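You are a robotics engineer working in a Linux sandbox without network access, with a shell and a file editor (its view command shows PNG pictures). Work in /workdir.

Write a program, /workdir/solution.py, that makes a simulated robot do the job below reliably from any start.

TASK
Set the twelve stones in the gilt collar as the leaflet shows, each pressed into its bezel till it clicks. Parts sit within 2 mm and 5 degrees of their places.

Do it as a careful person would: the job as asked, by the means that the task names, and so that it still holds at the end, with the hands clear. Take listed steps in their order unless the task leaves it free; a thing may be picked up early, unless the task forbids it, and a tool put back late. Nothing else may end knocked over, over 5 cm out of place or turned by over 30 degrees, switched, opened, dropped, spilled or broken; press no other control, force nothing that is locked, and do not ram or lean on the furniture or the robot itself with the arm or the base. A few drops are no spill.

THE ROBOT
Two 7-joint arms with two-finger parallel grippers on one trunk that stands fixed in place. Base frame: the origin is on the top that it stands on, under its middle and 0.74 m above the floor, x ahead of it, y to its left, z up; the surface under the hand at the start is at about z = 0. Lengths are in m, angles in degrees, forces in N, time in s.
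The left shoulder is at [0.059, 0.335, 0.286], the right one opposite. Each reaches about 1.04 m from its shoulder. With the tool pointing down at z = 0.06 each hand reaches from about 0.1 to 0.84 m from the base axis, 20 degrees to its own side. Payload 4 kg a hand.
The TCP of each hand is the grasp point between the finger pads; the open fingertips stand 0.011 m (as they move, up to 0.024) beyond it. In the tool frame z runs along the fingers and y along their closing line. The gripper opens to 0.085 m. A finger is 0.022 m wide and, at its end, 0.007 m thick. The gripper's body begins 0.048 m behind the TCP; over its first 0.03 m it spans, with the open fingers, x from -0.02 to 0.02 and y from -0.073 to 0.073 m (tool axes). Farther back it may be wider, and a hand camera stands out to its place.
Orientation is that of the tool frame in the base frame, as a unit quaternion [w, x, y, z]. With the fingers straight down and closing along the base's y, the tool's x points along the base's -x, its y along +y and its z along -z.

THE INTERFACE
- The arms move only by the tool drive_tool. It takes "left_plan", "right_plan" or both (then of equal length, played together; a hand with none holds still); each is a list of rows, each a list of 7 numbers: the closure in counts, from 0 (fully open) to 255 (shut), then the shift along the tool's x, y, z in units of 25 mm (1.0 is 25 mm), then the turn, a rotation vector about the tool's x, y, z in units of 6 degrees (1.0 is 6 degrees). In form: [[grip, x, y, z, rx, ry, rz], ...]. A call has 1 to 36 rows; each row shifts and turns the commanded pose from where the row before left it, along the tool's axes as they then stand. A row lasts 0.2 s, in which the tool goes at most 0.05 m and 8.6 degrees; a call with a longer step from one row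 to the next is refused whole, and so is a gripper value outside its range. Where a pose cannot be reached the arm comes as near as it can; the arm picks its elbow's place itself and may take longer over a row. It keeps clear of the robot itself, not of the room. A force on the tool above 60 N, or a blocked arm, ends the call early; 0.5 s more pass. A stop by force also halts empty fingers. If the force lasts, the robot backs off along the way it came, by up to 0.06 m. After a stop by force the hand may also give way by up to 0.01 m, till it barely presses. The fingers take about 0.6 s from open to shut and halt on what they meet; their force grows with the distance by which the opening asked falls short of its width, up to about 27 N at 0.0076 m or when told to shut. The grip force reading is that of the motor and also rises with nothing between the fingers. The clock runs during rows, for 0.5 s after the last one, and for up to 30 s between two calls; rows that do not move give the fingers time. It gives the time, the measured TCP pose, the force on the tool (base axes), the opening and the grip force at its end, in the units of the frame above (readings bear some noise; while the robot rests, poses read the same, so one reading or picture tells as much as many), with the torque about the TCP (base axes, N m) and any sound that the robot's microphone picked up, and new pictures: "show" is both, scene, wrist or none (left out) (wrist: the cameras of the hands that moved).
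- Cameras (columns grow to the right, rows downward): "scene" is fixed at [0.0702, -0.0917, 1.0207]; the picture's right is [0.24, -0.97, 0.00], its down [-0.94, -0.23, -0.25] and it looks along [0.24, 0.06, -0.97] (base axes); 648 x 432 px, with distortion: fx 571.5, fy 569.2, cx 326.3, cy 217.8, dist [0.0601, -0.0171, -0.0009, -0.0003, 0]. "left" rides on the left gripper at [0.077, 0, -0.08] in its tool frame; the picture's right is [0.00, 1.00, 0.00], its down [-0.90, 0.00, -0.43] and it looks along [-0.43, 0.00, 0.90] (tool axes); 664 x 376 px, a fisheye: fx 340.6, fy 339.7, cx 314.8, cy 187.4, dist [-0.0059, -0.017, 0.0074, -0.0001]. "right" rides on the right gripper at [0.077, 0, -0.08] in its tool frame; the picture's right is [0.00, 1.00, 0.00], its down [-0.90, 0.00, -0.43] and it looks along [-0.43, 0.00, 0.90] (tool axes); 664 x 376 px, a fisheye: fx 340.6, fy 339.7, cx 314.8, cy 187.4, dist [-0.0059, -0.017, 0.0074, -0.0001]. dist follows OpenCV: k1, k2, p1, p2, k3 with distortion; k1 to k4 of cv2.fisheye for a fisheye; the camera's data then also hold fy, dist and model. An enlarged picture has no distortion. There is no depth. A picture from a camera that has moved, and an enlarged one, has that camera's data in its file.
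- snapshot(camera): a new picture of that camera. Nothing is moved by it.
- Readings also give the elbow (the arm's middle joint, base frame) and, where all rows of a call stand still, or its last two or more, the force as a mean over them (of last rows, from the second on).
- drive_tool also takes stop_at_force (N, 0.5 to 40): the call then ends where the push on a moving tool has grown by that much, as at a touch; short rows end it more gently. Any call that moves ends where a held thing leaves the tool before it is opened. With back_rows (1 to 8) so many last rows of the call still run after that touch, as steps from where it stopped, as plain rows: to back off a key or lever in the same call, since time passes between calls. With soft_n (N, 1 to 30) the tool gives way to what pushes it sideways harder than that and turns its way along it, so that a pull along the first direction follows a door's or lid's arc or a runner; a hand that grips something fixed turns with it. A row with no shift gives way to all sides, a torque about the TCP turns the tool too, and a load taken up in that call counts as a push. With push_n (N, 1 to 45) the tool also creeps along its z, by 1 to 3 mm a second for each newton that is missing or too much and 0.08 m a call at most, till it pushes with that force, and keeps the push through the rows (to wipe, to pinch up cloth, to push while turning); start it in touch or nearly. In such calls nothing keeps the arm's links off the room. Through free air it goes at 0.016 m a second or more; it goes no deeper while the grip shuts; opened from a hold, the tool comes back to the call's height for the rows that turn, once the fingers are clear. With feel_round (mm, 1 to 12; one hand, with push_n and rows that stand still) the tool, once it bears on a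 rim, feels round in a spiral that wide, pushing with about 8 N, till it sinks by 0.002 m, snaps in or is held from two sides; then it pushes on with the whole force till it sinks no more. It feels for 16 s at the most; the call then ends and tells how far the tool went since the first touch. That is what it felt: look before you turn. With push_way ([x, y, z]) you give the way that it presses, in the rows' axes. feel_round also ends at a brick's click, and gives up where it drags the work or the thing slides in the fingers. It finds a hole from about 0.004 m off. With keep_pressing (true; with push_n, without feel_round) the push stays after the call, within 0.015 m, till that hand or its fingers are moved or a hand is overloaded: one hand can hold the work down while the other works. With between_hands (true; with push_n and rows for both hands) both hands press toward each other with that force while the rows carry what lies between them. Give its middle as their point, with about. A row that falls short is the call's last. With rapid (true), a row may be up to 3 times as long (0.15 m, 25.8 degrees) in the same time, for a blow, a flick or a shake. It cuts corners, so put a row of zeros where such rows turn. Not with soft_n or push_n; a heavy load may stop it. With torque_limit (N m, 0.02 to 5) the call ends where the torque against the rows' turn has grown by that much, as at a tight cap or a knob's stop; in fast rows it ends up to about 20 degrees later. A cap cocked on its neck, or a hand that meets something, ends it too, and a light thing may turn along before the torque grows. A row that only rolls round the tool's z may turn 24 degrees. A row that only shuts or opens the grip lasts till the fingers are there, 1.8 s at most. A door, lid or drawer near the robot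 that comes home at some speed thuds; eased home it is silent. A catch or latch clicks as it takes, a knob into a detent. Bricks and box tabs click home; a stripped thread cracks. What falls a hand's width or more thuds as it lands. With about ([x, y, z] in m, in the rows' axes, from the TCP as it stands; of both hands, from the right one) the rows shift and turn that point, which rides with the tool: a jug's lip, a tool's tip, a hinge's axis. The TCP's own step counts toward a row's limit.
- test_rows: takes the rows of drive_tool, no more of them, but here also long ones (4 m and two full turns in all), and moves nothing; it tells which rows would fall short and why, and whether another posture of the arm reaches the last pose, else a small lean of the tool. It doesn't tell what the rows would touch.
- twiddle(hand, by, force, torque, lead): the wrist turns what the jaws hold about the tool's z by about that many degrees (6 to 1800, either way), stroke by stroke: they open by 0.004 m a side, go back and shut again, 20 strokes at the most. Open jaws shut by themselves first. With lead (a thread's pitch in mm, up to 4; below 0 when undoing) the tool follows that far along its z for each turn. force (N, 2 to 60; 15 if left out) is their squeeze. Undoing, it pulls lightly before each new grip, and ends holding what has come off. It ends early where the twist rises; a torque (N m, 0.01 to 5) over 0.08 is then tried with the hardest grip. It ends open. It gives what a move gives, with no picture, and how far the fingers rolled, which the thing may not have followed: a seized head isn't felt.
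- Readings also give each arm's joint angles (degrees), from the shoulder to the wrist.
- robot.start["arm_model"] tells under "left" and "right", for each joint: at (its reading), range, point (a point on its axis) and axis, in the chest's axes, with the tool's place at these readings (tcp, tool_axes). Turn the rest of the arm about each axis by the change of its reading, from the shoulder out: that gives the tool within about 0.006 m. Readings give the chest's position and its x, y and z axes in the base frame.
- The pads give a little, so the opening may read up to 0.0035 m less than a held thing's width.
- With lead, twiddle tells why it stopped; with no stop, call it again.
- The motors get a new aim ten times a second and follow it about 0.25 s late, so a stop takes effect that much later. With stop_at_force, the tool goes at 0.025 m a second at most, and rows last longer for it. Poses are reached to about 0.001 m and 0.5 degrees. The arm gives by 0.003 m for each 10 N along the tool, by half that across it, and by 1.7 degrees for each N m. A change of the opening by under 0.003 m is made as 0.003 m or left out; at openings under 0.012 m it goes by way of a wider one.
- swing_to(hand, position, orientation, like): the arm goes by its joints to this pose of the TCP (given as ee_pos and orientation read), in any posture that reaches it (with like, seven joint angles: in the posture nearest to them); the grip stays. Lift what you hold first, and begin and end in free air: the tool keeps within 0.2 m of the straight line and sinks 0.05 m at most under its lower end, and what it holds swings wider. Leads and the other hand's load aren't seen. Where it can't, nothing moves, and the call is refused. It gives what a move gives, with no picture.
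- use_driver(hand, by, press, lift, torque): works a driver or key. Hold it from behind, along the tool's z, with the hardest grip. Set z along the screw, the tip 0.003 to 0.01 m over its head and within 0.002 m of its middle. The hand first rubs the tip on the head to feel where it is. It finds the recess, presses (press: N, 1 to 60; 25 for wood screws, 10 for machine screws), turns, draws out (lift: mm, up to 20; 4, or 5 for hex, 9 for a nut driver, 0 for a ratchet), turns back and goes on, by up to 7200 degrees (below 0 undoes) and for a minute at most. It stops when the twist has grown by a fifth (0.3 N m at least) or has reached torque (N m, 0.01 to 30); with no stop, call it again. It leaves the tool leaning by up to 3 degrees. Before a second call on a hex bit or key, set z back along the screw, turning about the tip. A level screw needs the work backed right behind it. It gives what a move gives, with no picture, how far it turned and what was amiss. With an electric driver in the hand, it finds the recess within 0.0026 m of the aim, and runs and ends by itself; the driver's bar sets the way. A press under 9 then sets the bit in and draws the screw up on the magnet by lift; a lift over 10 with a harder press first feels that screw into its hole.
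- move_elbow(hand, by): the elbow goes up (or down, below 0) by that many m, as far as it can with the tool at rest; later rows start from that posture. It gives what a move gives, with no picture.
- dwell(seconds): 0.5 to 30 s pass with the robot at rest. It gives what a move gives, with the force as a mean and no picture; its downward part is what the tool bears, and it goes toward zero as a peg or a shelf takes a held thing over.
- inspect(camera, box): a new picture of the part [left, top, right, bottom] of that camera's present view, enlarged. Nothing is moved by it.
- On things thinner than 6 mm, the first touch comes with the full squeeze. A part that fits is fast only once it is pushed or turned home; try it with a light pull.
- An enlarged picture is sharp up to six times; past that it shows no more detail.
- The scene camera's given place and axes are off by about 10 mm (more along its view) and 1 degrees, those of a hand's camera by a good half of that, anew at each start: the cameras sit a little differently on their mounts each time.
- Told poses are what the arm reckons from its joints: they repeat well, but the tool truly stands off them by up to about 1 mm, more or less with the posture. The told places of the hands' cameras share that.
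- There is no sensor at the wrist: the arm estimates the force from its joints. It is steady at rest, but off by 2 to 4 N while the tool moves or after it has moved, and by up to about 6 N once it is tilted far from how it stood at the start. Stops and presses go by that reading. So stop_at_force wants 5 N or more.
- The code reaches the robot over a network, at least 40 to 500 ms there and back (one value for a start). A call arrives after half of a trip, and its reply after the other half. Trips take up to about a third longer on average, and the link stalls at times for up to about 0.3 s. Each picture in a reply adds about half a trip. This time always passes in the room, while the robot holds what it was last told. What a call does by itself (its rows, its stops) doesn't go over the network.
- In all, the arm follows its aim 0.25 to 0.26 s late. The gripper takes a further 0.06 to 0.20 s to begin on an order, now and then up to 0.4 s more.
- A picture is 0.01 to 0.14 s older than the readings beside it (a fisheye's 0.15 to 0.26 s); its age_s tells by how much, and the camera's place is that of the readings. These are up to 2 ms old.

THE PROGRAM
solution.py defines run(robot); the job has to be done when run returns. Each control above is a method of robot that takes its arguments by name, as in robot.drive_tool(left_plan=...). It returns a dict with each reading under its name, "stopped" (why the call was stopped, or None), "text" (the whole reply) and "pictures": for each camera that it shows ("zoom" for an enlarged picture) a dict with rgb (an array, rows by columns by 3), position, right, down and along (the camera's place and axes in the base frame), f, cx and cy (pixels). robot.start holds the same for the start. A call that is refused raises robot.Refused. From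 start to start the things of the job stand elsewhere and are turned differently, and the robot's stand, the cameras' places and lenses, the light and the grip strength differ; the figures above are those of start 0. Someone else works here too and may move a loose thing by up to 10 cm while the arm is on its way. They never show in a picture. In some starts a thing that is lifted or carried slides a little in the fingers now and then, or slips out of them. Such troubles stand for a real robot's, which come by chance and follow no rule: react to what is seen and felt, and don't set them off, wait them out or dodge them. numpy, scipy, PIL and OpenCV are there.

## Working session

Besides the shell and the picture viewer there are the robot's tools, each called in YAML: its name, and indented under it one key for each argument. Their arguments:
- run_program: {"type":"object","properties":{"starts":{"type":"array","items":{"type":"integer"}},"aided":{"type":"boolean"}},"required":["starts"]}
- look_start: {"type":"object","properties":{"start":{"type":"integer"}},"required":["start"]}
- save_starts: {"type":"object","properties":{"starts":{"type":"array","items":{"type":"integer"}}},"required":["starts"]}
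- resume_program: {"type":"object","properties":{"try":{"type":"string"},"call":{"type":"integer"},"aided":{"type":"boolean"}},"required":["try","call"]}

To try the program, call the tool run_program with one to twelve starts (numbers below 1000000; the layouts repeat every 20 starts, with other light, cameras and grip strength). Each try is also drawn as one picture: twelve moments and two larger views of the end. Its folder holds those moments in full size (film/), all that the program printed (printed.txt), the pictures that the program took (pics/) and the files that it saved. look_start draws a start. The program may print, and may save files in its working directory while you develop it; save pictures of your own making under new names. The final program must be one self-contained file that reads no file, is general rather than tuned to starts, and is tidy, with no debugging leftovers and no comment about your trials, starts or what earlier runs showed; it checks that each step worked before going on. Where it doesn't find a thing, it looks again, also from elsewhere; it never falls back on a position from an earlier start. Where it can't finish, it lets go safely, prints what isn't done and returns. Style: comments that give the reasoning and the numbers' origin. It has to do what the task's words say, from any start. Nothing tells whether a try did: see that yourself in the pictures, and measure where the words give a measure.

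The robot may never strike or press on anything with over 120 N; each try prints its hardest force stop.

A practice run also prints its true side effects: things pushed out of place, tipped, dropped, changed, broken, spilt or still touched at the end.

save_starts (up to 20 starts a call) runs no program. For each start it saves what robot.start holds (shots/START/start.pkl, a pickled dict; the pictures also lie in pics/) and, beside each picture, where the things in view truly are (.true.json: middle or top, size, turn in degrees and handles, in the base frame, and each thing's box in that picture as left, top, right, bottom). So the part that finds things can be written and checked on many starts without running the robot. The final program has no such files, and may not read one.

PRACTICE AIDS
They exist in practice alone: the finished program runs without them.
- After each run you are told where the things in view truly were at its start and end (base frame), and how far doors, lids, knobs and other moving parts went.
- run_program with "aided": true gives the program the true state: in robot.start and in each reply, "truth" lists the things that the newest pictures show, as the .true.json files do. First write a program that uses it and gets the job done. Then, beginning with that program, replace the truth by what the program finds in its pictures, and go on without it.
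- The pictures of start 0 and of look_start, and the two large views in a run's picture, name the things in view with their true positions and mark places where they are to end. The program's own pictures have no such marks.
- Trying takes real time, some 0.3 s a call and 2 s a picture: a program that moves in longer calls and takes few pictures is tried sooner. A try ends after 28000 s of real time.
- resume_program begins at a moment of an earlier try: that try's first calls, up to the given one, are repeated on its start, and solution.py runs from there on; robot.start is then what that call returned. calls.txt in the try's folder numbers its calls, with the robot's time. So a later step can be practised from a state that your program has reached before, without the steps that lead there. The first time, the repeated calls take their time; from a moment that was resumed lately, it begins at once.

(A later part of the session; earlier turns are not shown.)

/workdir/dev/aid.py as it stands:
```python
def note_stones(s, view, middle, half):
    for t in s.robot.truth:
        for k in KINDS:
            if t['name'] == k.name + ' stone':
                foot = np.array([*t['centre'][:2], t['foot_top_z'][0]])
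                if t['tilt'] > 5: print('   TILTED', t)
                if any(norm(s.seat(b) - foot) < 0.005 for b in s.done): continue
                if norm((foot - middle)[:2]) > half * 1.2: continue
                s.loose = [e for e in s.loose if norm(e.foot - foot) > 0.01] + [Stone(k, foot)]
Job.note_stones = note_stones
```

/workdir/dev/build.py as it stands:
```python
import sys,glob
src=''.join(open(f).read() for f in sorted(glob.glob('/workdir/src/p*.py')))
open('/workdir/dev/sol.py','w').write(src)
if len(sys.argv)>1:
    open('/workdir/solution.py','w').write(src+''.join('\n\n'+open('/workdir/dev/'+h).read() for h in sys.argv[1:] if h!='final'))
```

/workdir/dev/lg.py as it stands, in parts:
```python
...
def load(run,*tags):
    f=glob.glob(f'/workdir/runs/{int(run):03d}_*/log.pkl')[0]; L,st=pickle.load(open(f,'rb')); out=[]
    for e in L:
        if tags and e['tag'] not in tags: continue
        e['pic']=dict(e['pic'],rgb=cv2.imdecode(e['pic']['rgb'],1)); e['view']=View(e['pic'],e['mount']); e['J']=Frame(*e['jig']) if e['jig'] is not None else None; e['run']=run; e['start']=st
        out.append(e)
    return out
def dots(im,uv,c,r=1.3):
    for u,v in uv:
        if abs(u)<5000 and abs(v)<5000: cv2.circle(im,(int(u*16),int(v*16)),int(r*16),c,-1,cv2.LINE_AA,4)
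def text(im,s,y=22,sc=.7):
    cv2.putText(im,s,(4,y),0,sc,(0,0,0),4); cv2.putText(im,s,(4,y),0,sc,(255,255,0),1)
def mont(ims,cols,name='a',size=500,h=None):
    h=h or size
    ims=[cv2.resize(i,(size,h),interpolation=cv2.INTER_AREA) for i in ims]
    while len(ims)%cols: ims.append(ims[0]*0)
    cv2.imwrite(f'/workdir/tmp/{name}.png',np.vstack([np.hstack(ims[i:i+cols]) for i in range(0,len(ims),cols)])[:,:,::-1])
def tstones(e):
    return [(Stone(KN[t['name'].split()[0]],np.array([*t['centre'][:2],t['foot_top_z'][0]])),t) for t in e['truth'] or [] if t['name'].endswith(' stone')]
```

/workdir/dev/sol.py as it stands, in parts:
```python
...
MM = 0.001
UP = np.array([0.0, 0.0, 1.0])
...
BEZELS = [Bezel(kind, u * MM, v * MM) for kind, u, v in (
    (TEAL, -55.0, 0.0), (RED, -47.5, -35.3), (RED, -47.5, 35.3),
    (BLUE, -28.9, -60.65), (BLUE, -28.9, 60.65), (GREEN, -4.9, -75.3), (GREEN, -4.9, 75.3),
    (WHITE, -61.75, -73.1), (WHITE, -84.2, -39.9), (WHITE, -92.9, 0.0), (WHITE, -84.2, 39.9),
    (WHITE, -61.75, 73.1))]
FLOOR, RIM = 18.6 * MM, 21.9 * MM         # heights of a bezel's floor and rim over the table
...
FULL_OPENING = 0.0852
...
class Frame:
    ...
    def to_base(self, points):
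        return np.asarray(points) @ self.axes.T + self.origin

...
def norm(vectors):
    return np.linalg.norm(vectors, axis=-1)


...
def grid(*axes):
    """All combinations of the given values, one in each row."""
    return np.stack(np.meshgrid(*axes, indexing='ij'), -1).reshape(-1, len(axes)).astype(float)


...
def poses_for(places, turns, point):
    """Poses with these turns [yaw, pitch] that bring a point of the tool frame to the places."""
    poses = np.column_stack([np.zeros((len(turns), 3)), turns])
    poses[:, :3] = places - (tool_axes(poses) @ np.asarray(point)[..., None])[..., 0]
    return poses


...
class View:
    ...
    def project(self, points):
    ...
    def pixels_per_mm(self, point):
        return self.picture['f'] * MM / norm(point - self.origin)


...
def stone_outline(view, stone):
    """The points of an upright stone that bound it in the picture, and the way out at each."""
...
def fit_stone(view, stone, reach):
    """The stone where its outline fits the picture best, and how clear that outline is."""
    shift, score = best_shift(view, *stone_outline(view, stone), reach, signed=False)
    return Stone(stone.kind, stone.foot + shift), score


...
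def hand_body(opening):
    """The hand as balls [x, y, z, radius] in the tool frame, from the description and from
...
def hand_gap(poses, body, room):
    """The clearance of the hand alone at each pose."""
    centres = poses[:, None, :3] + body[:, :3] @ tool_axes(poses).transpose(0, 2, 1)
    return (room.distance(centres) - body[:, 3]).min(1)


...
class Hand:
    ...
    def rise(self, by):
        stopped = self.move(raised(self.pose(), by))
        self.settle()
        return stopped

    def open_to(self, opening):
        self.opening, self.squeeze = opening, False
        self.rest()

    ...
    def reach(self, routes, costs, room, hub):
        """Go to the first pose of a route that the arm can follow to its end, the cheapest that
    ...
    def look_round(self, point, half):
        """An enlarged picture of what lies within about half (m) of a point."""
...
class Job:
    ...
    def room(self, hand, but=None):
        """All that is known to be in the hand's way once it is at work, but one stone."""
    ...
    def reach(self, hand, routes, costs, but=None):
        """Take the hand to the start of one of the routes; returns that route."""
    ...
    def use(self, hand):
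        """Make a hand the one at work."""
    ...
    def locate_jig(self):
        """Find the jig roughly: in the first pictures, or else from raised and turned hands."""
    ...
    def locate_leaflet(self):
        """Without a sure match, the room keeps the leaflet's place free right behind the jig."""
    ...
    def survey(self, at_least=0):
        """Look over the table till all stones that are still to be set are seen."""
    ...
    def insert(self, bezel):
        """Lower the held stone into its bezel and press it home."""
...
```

View /workdir/tmp/a.png

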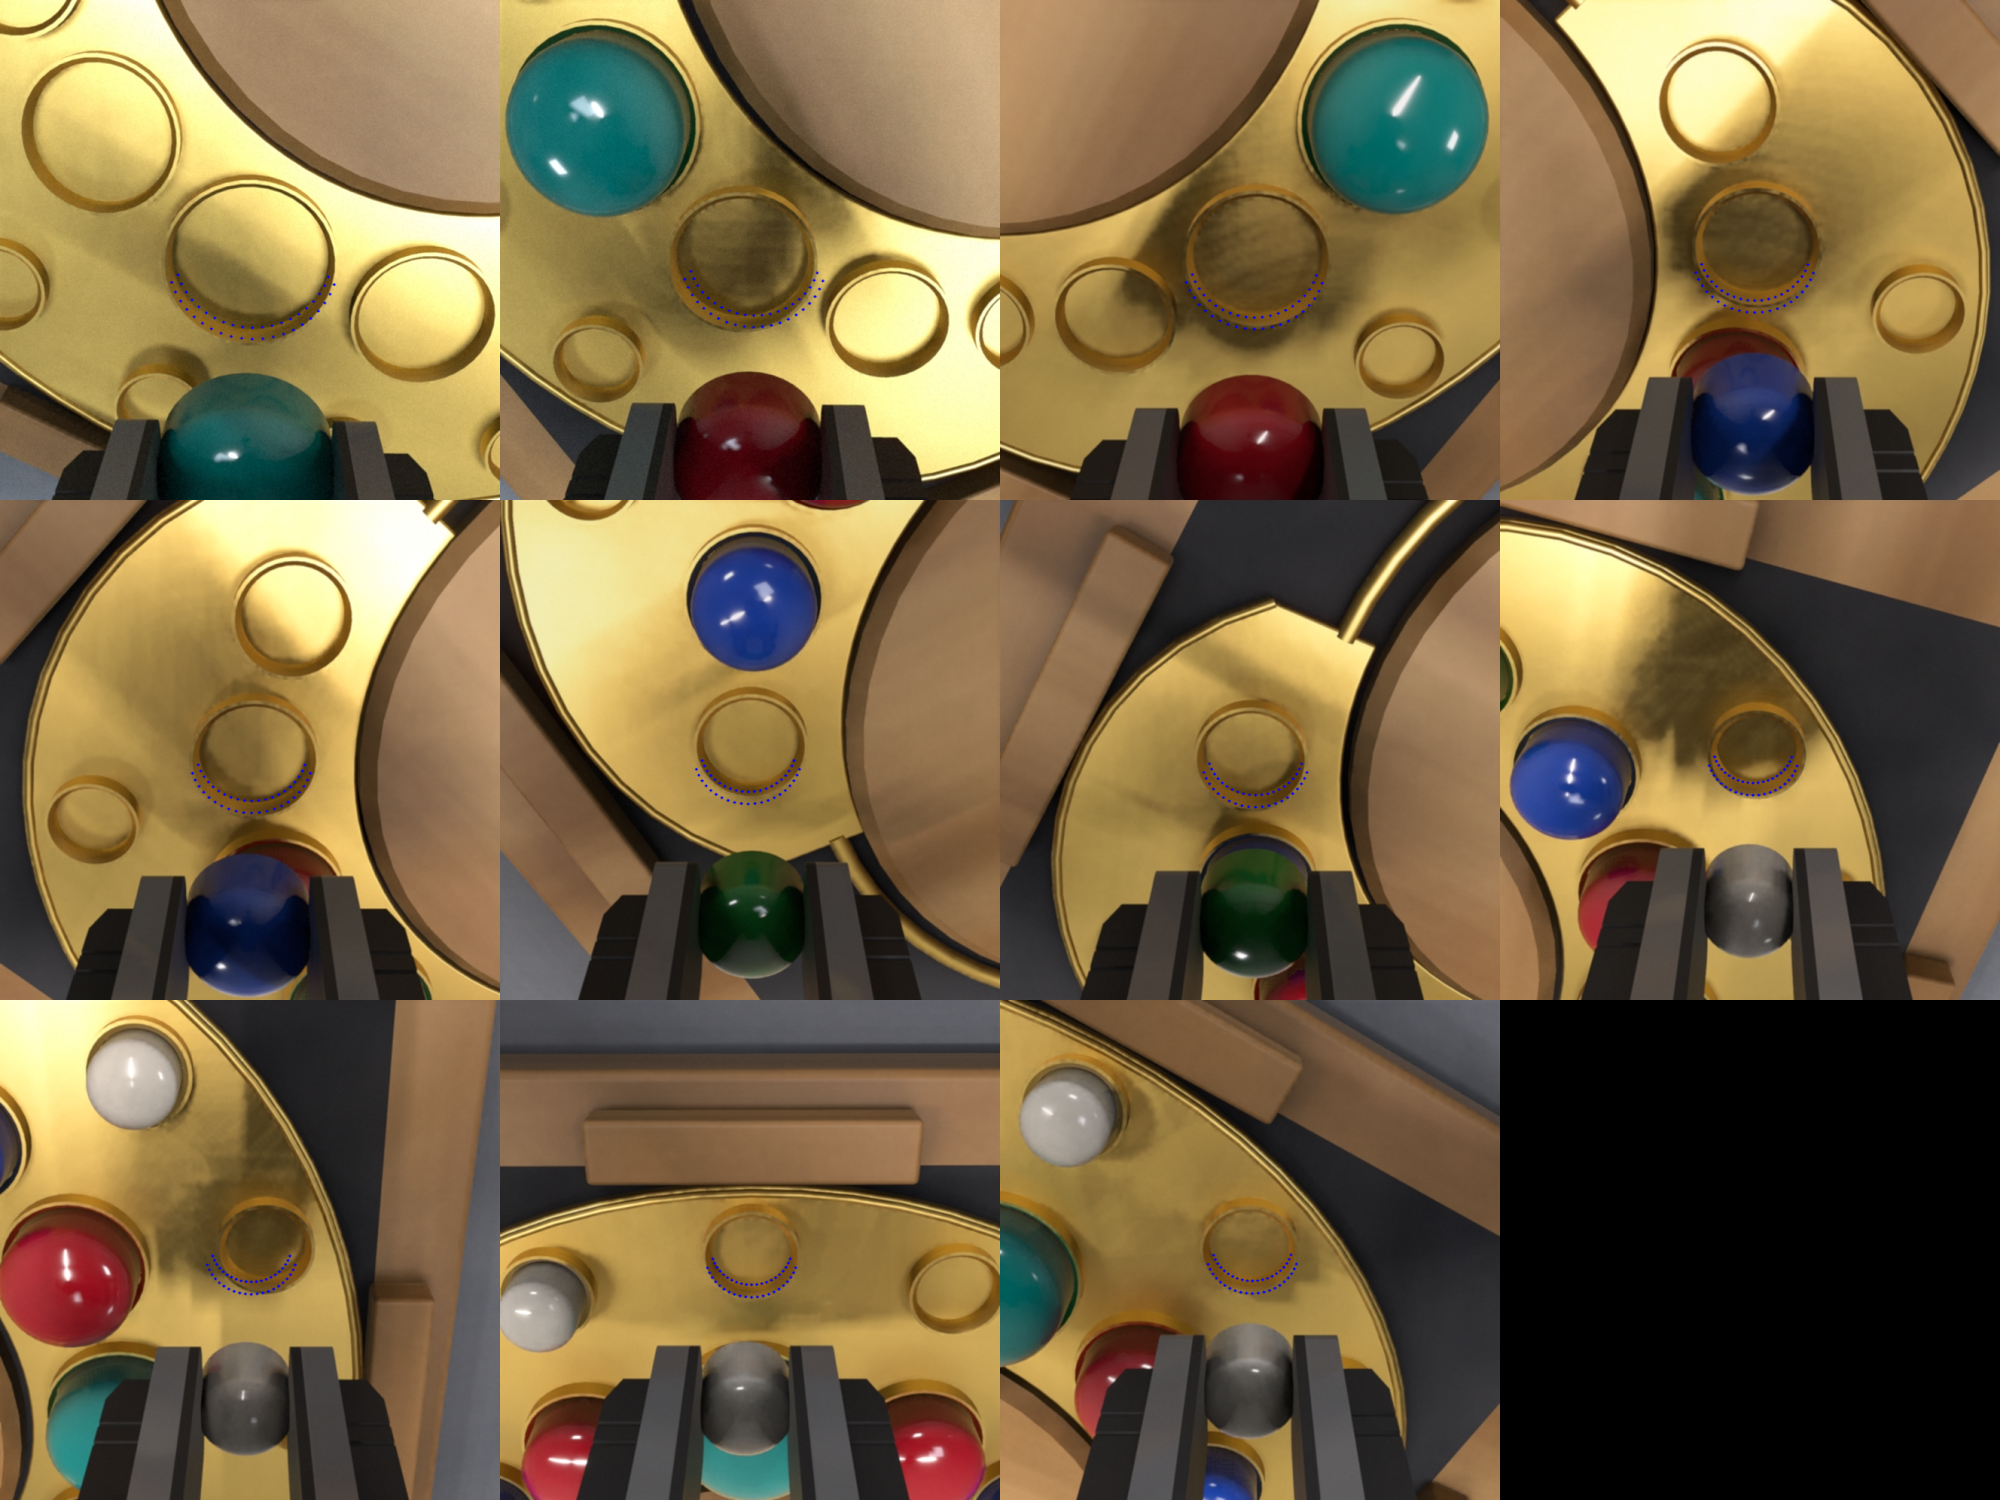

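View /workdir/tmp/b.png

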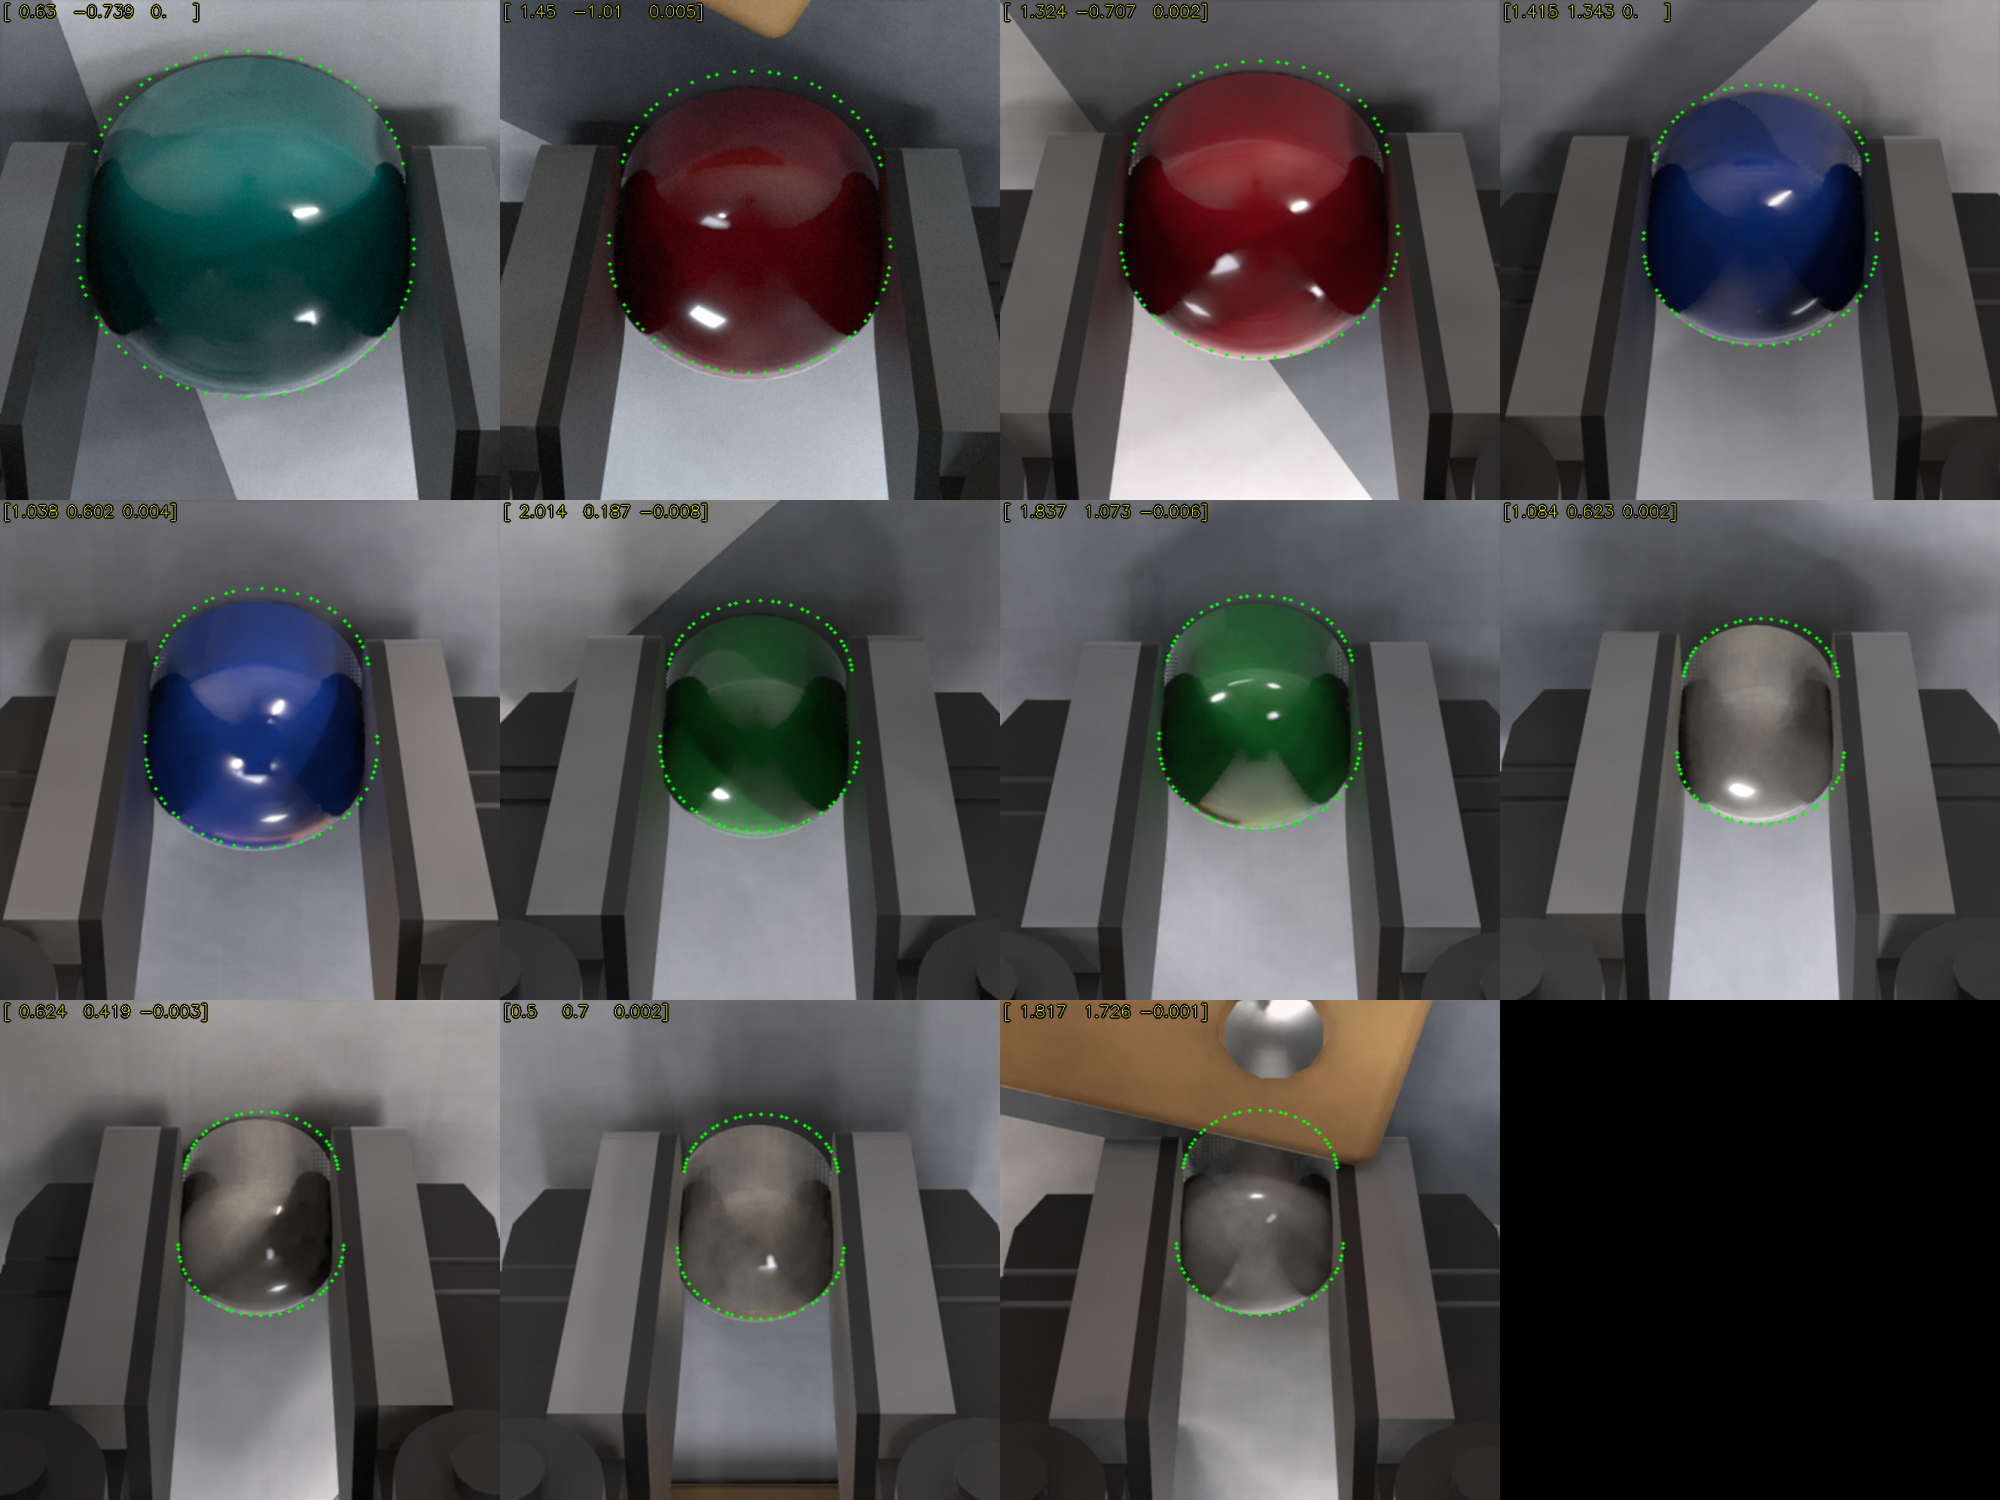

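```bash
cd /workdir; cat > tmp/t3.py <<'E'
import sys; sys.path.insert(0,'/workdir/dev')
from lg import *
ims=[]
for e in [load(7,'see_bezel')[k] for k in (0,1,3,5,7,8)]:
    v=e['view']; b=BEZELS[e['done']]; seat=e['J'].to_base([b.u,b.v,FLOOR]); c=v.project(seat).astype(int); h=int((b.kind.radius/MM+6)*v.pixels_per_mm(seat))
    im=cv2.resize(v.rgb[c[1]-h:c[1]+h,c[0]-h:c[0]+h],(330,330),interpolation=cv2.INTER_CUBIC); L=np.log(cv2.GaussianBlur(im.astype(np.float32),(0,0),1)+4)
    def g(x): x=(x-np.percentile(x,1))/(np.percentile(x,99)-np.percentile(x,1)); return np.dstack([np.clip(x*255,0,255).astype(np.uint8)]*3)
    ims+=[im,g(L[...,2]-L[...,0]),g(L[...,1]-L[...,0]),g(L[...,2])]
mont([ims[4*j+i] for i in range(4) for j in range(6)],6,size=330)
E
python3 tmp/t3.py
cat > dev/x1.py <<'E'
def work(s):
    s.locate_jig(); s.use(s.hands[0]); s.locate_leaflet(); s.survey(at_least=2)
    h=s.hand; h.open_to(FULL_OPENING)
    note_stones(s,None,np.array([.3,0,0]),1)
    for xy in [(0.297,-0.332),(0.476,-0.336),(0.373,-0.195),(0.328,-0.184),(0.305,0.164),(0.323,0.287)]:
        st=[t for t in s.loose if norm(t.foot[:2]-xy)<.01]
        if not st: continue
        st=st[0]
        for pitch,z in ((-55,0.045),(-25,0.04)):
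            turns=grid(np.arange(0,360,15),[pitch])
            poses=poses_for(st.foot+z*UP,turns,[0,0,0.0])
            ok=hand_gap(poses,hand_body(FULL_OPENING),s.room(h))>0
            try: s.reach(h,poses[ok,None],np.zeros(ok.sum()))
            except Trouble as t: print(t); continue
            h.look_round(st.foot+.008*UP,0.021)
            h.rise(0.08)
Job.work=work
E
python3 dev/build.py hook.py aid.py x1.py
```

```text
(no output)
```

View /workdir/tmp/a.png

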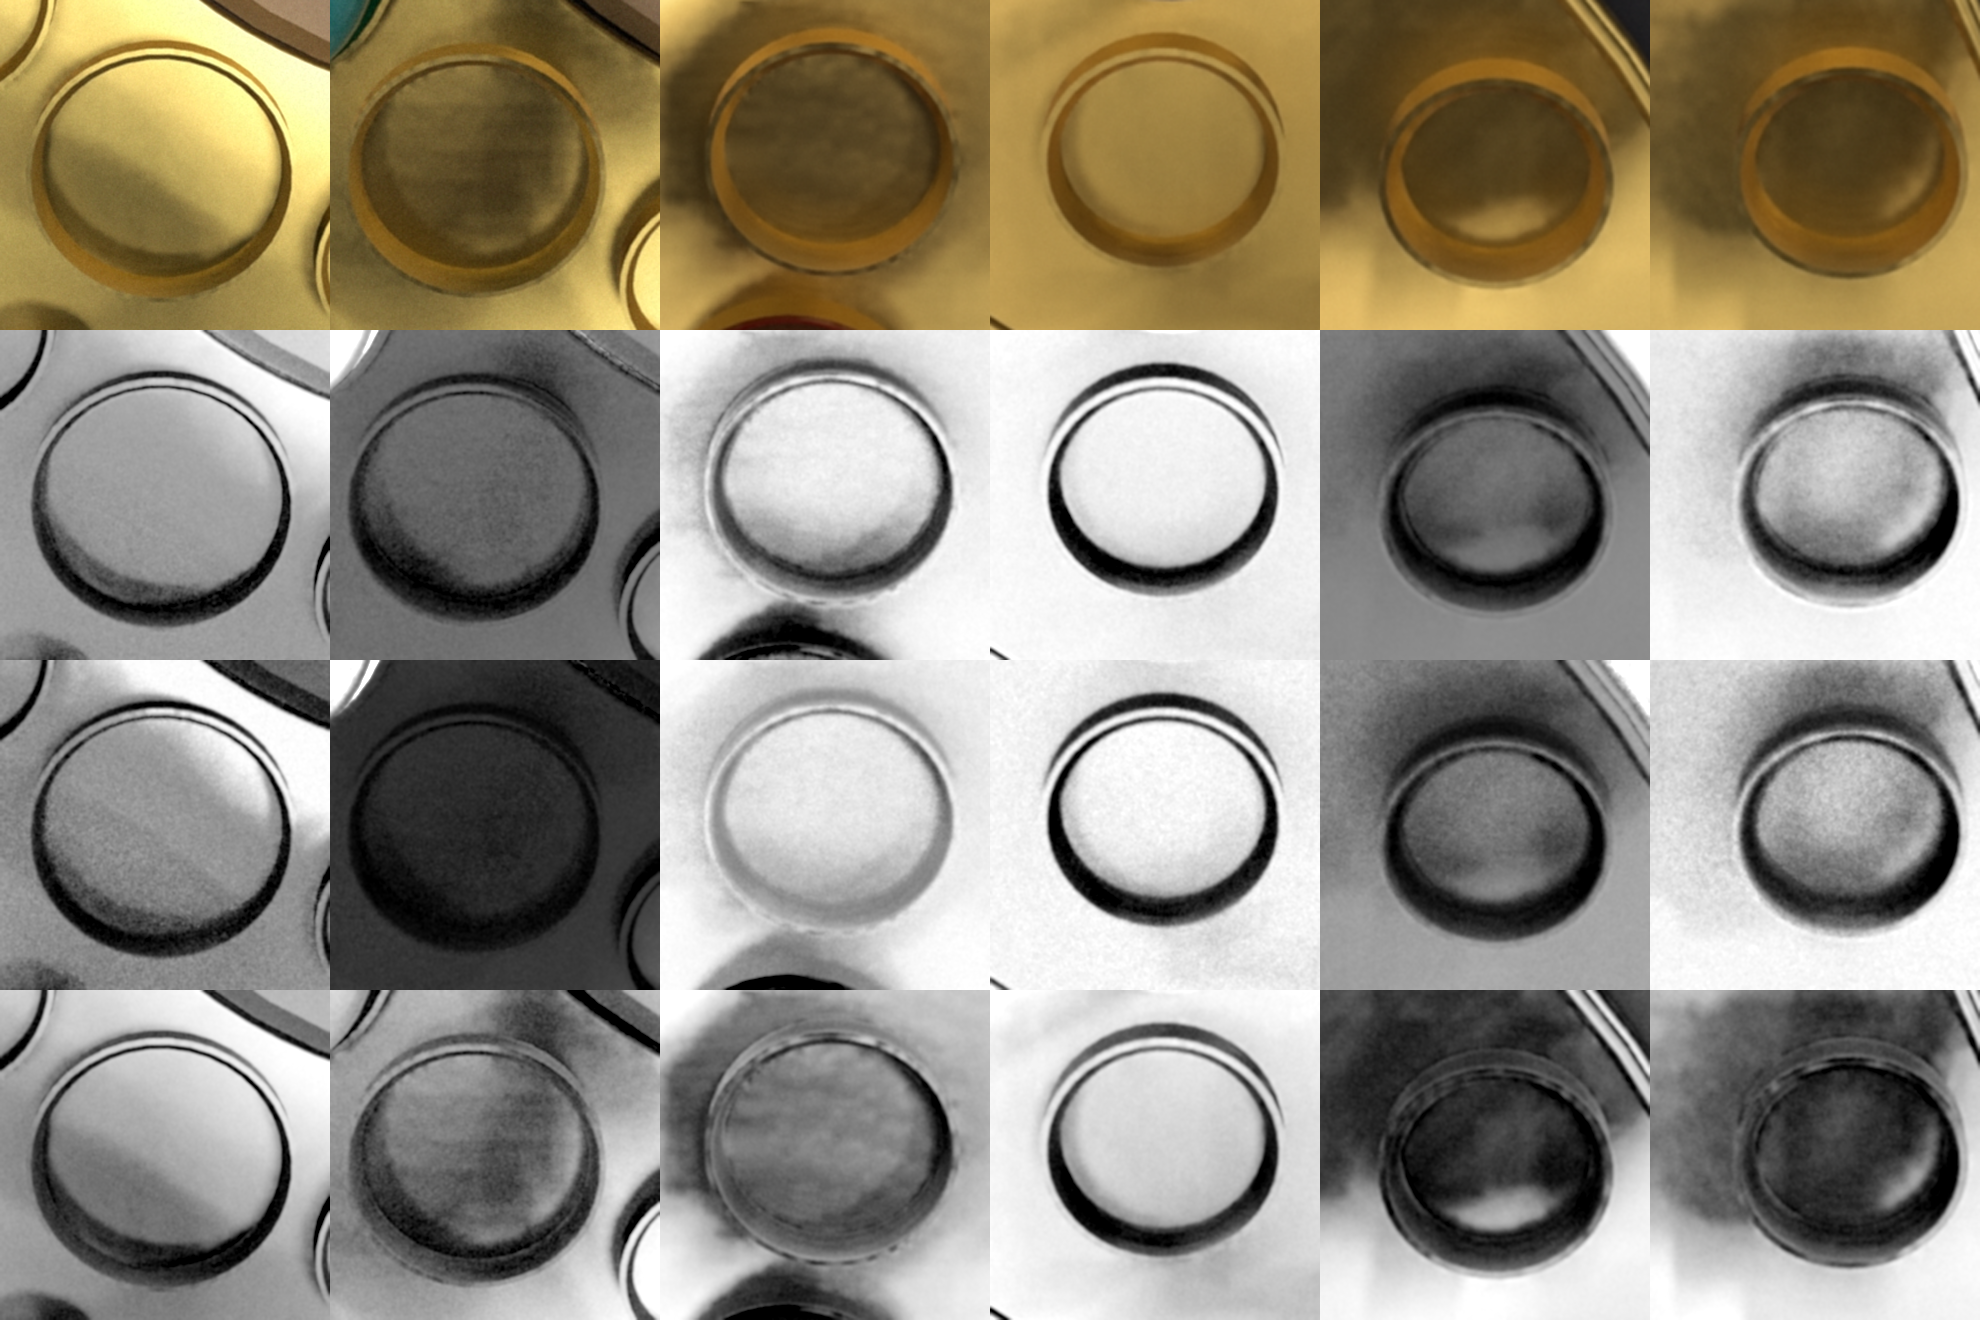

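run_program:
  starts: [0]
  aided: true

```text
start 0: the program ran to its end; ended at 134 s after 80 calls; force stops 0; side effects: none; picture: runs/008_start0/film.png
truly, at the start (base frame, m): teal stone middle [0.297, -0.332, 0.009], turned -15.0 degrees; red stone middle [0.476, -0.336, 0.009], turned -23.0 degrees; blue stone middle [0.169, 0.156, 0.008], turned 24.0 degrees; green stone middle [0.323, 0.287, 0.008], turned 3.0 degrees; red stone middle [0.185, -0.155, 0.009], turned 129.0 degrees; blue stone middle [0.373, -0.195, 0.008], turned 179.0 degrees; green stone middle [0.305, 0.164, 0.008], turned -36.0 degrees; white stone middle [0.24, 0.247, 0.007], turned 58.0 degrees; white stone middle [0.498, 0.165, 0.007], turned -138.0 degrees; white stone middle [0.328, -0.184, 0.007], turned -151.0 degrees; white stone middle [0.177, -0.291, 0.007], turned 1.0 degrees; white stone middle [0.471, 0.119, 0.007], turned -5.0 degrees; leaflet middle [0.598, -0.094, 0.133], turned -91.0 degrees; scrap tray middle [0.34, -0.49, 0.012], turned -90.0 degrees; green bead stock jar middle [0.63, 0.37, 0.054], turned -94.0 degrees; gilt collar middle [0.333, -0.01, 0.019], turned -90.0 degrees
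truly, at the end (base frame, m): teal stone middle [0.332, -0.275, 0.009], turned -16.0 degrees; red stone middle [0.476, -0.336, 0.009], turned -23.0 degrees; blue stone middle [0.169, 0.156, 0.008], turned 24.0 degrees; green stone middle [0.323, 0.287, 0.008], turned 3.0 degrees; red stone middle [0.185, -0.155, 0.009], turned 129.0 degrees; blue stone middle [0.373, -0.195, 0.008], turned 179.0 degrees; green stone middle [0.305, 0.164, 0.008], turned -36.0 degrees; white stone middle [0.24, 0.247, 0.007], turned 58.0 degrees; white stone middle [0.498, 0.165, 0.007], turned -138.0 degrees; white stone middle [0.328, -0.184, 0.007], turned -151.0 degrees; white stone middle [0.177, -0.291, 0.007], turned 1.0 degrees; white stone middle [0.471, 0.119, 0.007], turned -5.0 degrees; gilt collar middle [0.333, -0.01, 0.019], turned -90.0 degrees; green bead stock jar middle [0.63, 0.37, 0.054], turned -94.0 degrees
 w 0.0852 0.1 q [31, 41, -7, 124, 75, 62, 17]  
45 82 _run_code/reach/reach r 11  [ 0.4762 -0.3365  0.0397] F [0.2, 3.5, 1.2] w 0.0852 0.1 q [8, 46, -10, 102, 36, 53, 31]  
47 85 _run_code/rise/move r 4  [ 0.476  -0.3364  0.1206] F [-0.3, 1.3, -1.1] w 0.0852 0.0 q [6, 37, -13, 100, 32, 63, 38]  
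49 90 _run_code/reach/reach r 20  [ 0.3732 -0.1957  0.0447] F [1.0, 2.6, -1.6] w 0.0852 0.1 q [-5, 58, 0, 96, -33, 76, -16]  
51 92 _run_code/rise/move r 4  [ 0.3724 -0.1951  0.1254] F [0.7, 2.2, -1.0] w 0.0852 0.1 q [-5, 49, 1, 97, -32, 83, -21]  
53 96 _run_code/reach/reach r 9  [ 0.3725 -0.1959  0.04  ] F [-0.3, 1.4, -1.0] w 0.0852 0.1 q [13, 44, 0, 106, -14, 54, -17]  
55 98 _run_code/rise/move r 4  [ 0.3724 -0.1957  0.1207] F [1.5, 1.2, -0.6] w 0.0852 0.0 q [13, 34, 1, 103, -13, 65, -20]  
57 101 _run_code/reach/reach r 10  [ 0.3278 -0.1837  0.0443] F [-0.7, 2.5, -1.1] w 0.0852 0.0 q [-11, 55, 0, 115, -44, 62, -9]  
59 104 _run_code/rise/move r 4  [ 0.3276 -0.184   0.1256] F [2.1, 2.9, -0.2] w 0.0852 0.1 q [-10, 42, 0, 116, -41, 70, -17]  
61 107 _run_code/reach/reach r 9  [ 0.3277 -0.1839  0.0394] F [0.5, 2.5, 0.9] w 0.0852 0.1 q [11, 40, 0, 118, -23, 44, -22]  
63 110 _run_code/rise/move r 5  [ 0.3282 -0.184   0.1201] F [0.1, 1.8, -0.5] w 0.0852 0.0 q [13, 29, 1, 115, -20, 57, -27]  
65 113 _run_code/reach/reach r 12  [0.305  0.1644 0.0459] F [1.7, 1.3, -0.7] w 0.0852 0.1 q [42, 82, -13, 32, -26, 105, -46]  
67 116 _run_code/rise/move r 4  [0.3054 0.1641 0.1255] F [1.6, 1.5, -0.6] w 0.0852 0.1 q [41, 74, -14, 35, -27, 109, -50]  
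69 119 _run_code/reach/reach r 9  [0.3054 0.1641 0.0393] F [0.0, 1.8, 0.4] w 0.0852 0.1 q [48, 53, -4, 82, -28, 53, -62]  
71 121 _run_code/rise/move r 5  [0.3043 0.1645 0.1203] F [0.4, 2.3, -1.3] w 0.0852 0.0 q [48, 46, -3, 79, -26, 62, -67]  
73 124 _run_code/reach/reach r 8  [0.3233 0.2874 0.0447] F [0.3, 2.3, -0.2] w 0.0852 0.1 q [35, 65, -20, 81, -63, 41, -50]  
75 127 _run_code/rise/move r 4  [0.3233 0.2874 0.1249] F [0.7, 4.4, -0.2] w 0.0852 0.0 q [36, 56, -18, 82, -60, 46, -59]  
77 130 _run_code/reach/reach r 9  [0.3231 0.2869 0.0397] F [0.5, 1.6, -1.6] w 0.0852 0.0 q [63, 54, 8, 78, -42, 37, -103]  
79 132 _run_code/rise/move r 4  [0.3231 0.2863 0.1197] F [0.6, 3.1, -1.1] w 0.0852 0.1 q [65, 47, 12, 76, -38, 46, -109]  
80 134 finish/rise/move r 4  [0.3235 0.2865 0.1993] F [0.5, 2.2, -2.3] w 0.0852 0.0 q [66, 42, 14, 70, -34, 56, -115]  
Not set: teal, red, red, blue, blue, green, green, white, white, white, white, white.
```

```bash
cd /workdir; cat > tmp/t2.py <<'E'
import sys; sys.path.insert(0,'/workdir/dev')
from lg import *
ims=[]
for e in load(8,'work'):
    v=e['view']; im=v.rgb.copy()
    if not tstones(e): continue
    s=min((s for s,t in tstones(e)),key=lambda s:norm(s.foot-e['p']))
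    if norm(s.foot-e['p'])>.06: continue
    s2,sc=fit_stone(v,s,3*MM); dots(im,v.project(stone_outline(v,s2)[0]),(0,255,0),1.2); text(im,str((s2.foot-s.foot)@e['R']*1000))
    ims.append(im)
mont(ims[:9],3,'b',660)
E
python3 tmp/t2.py
```

```text
(no output)
```

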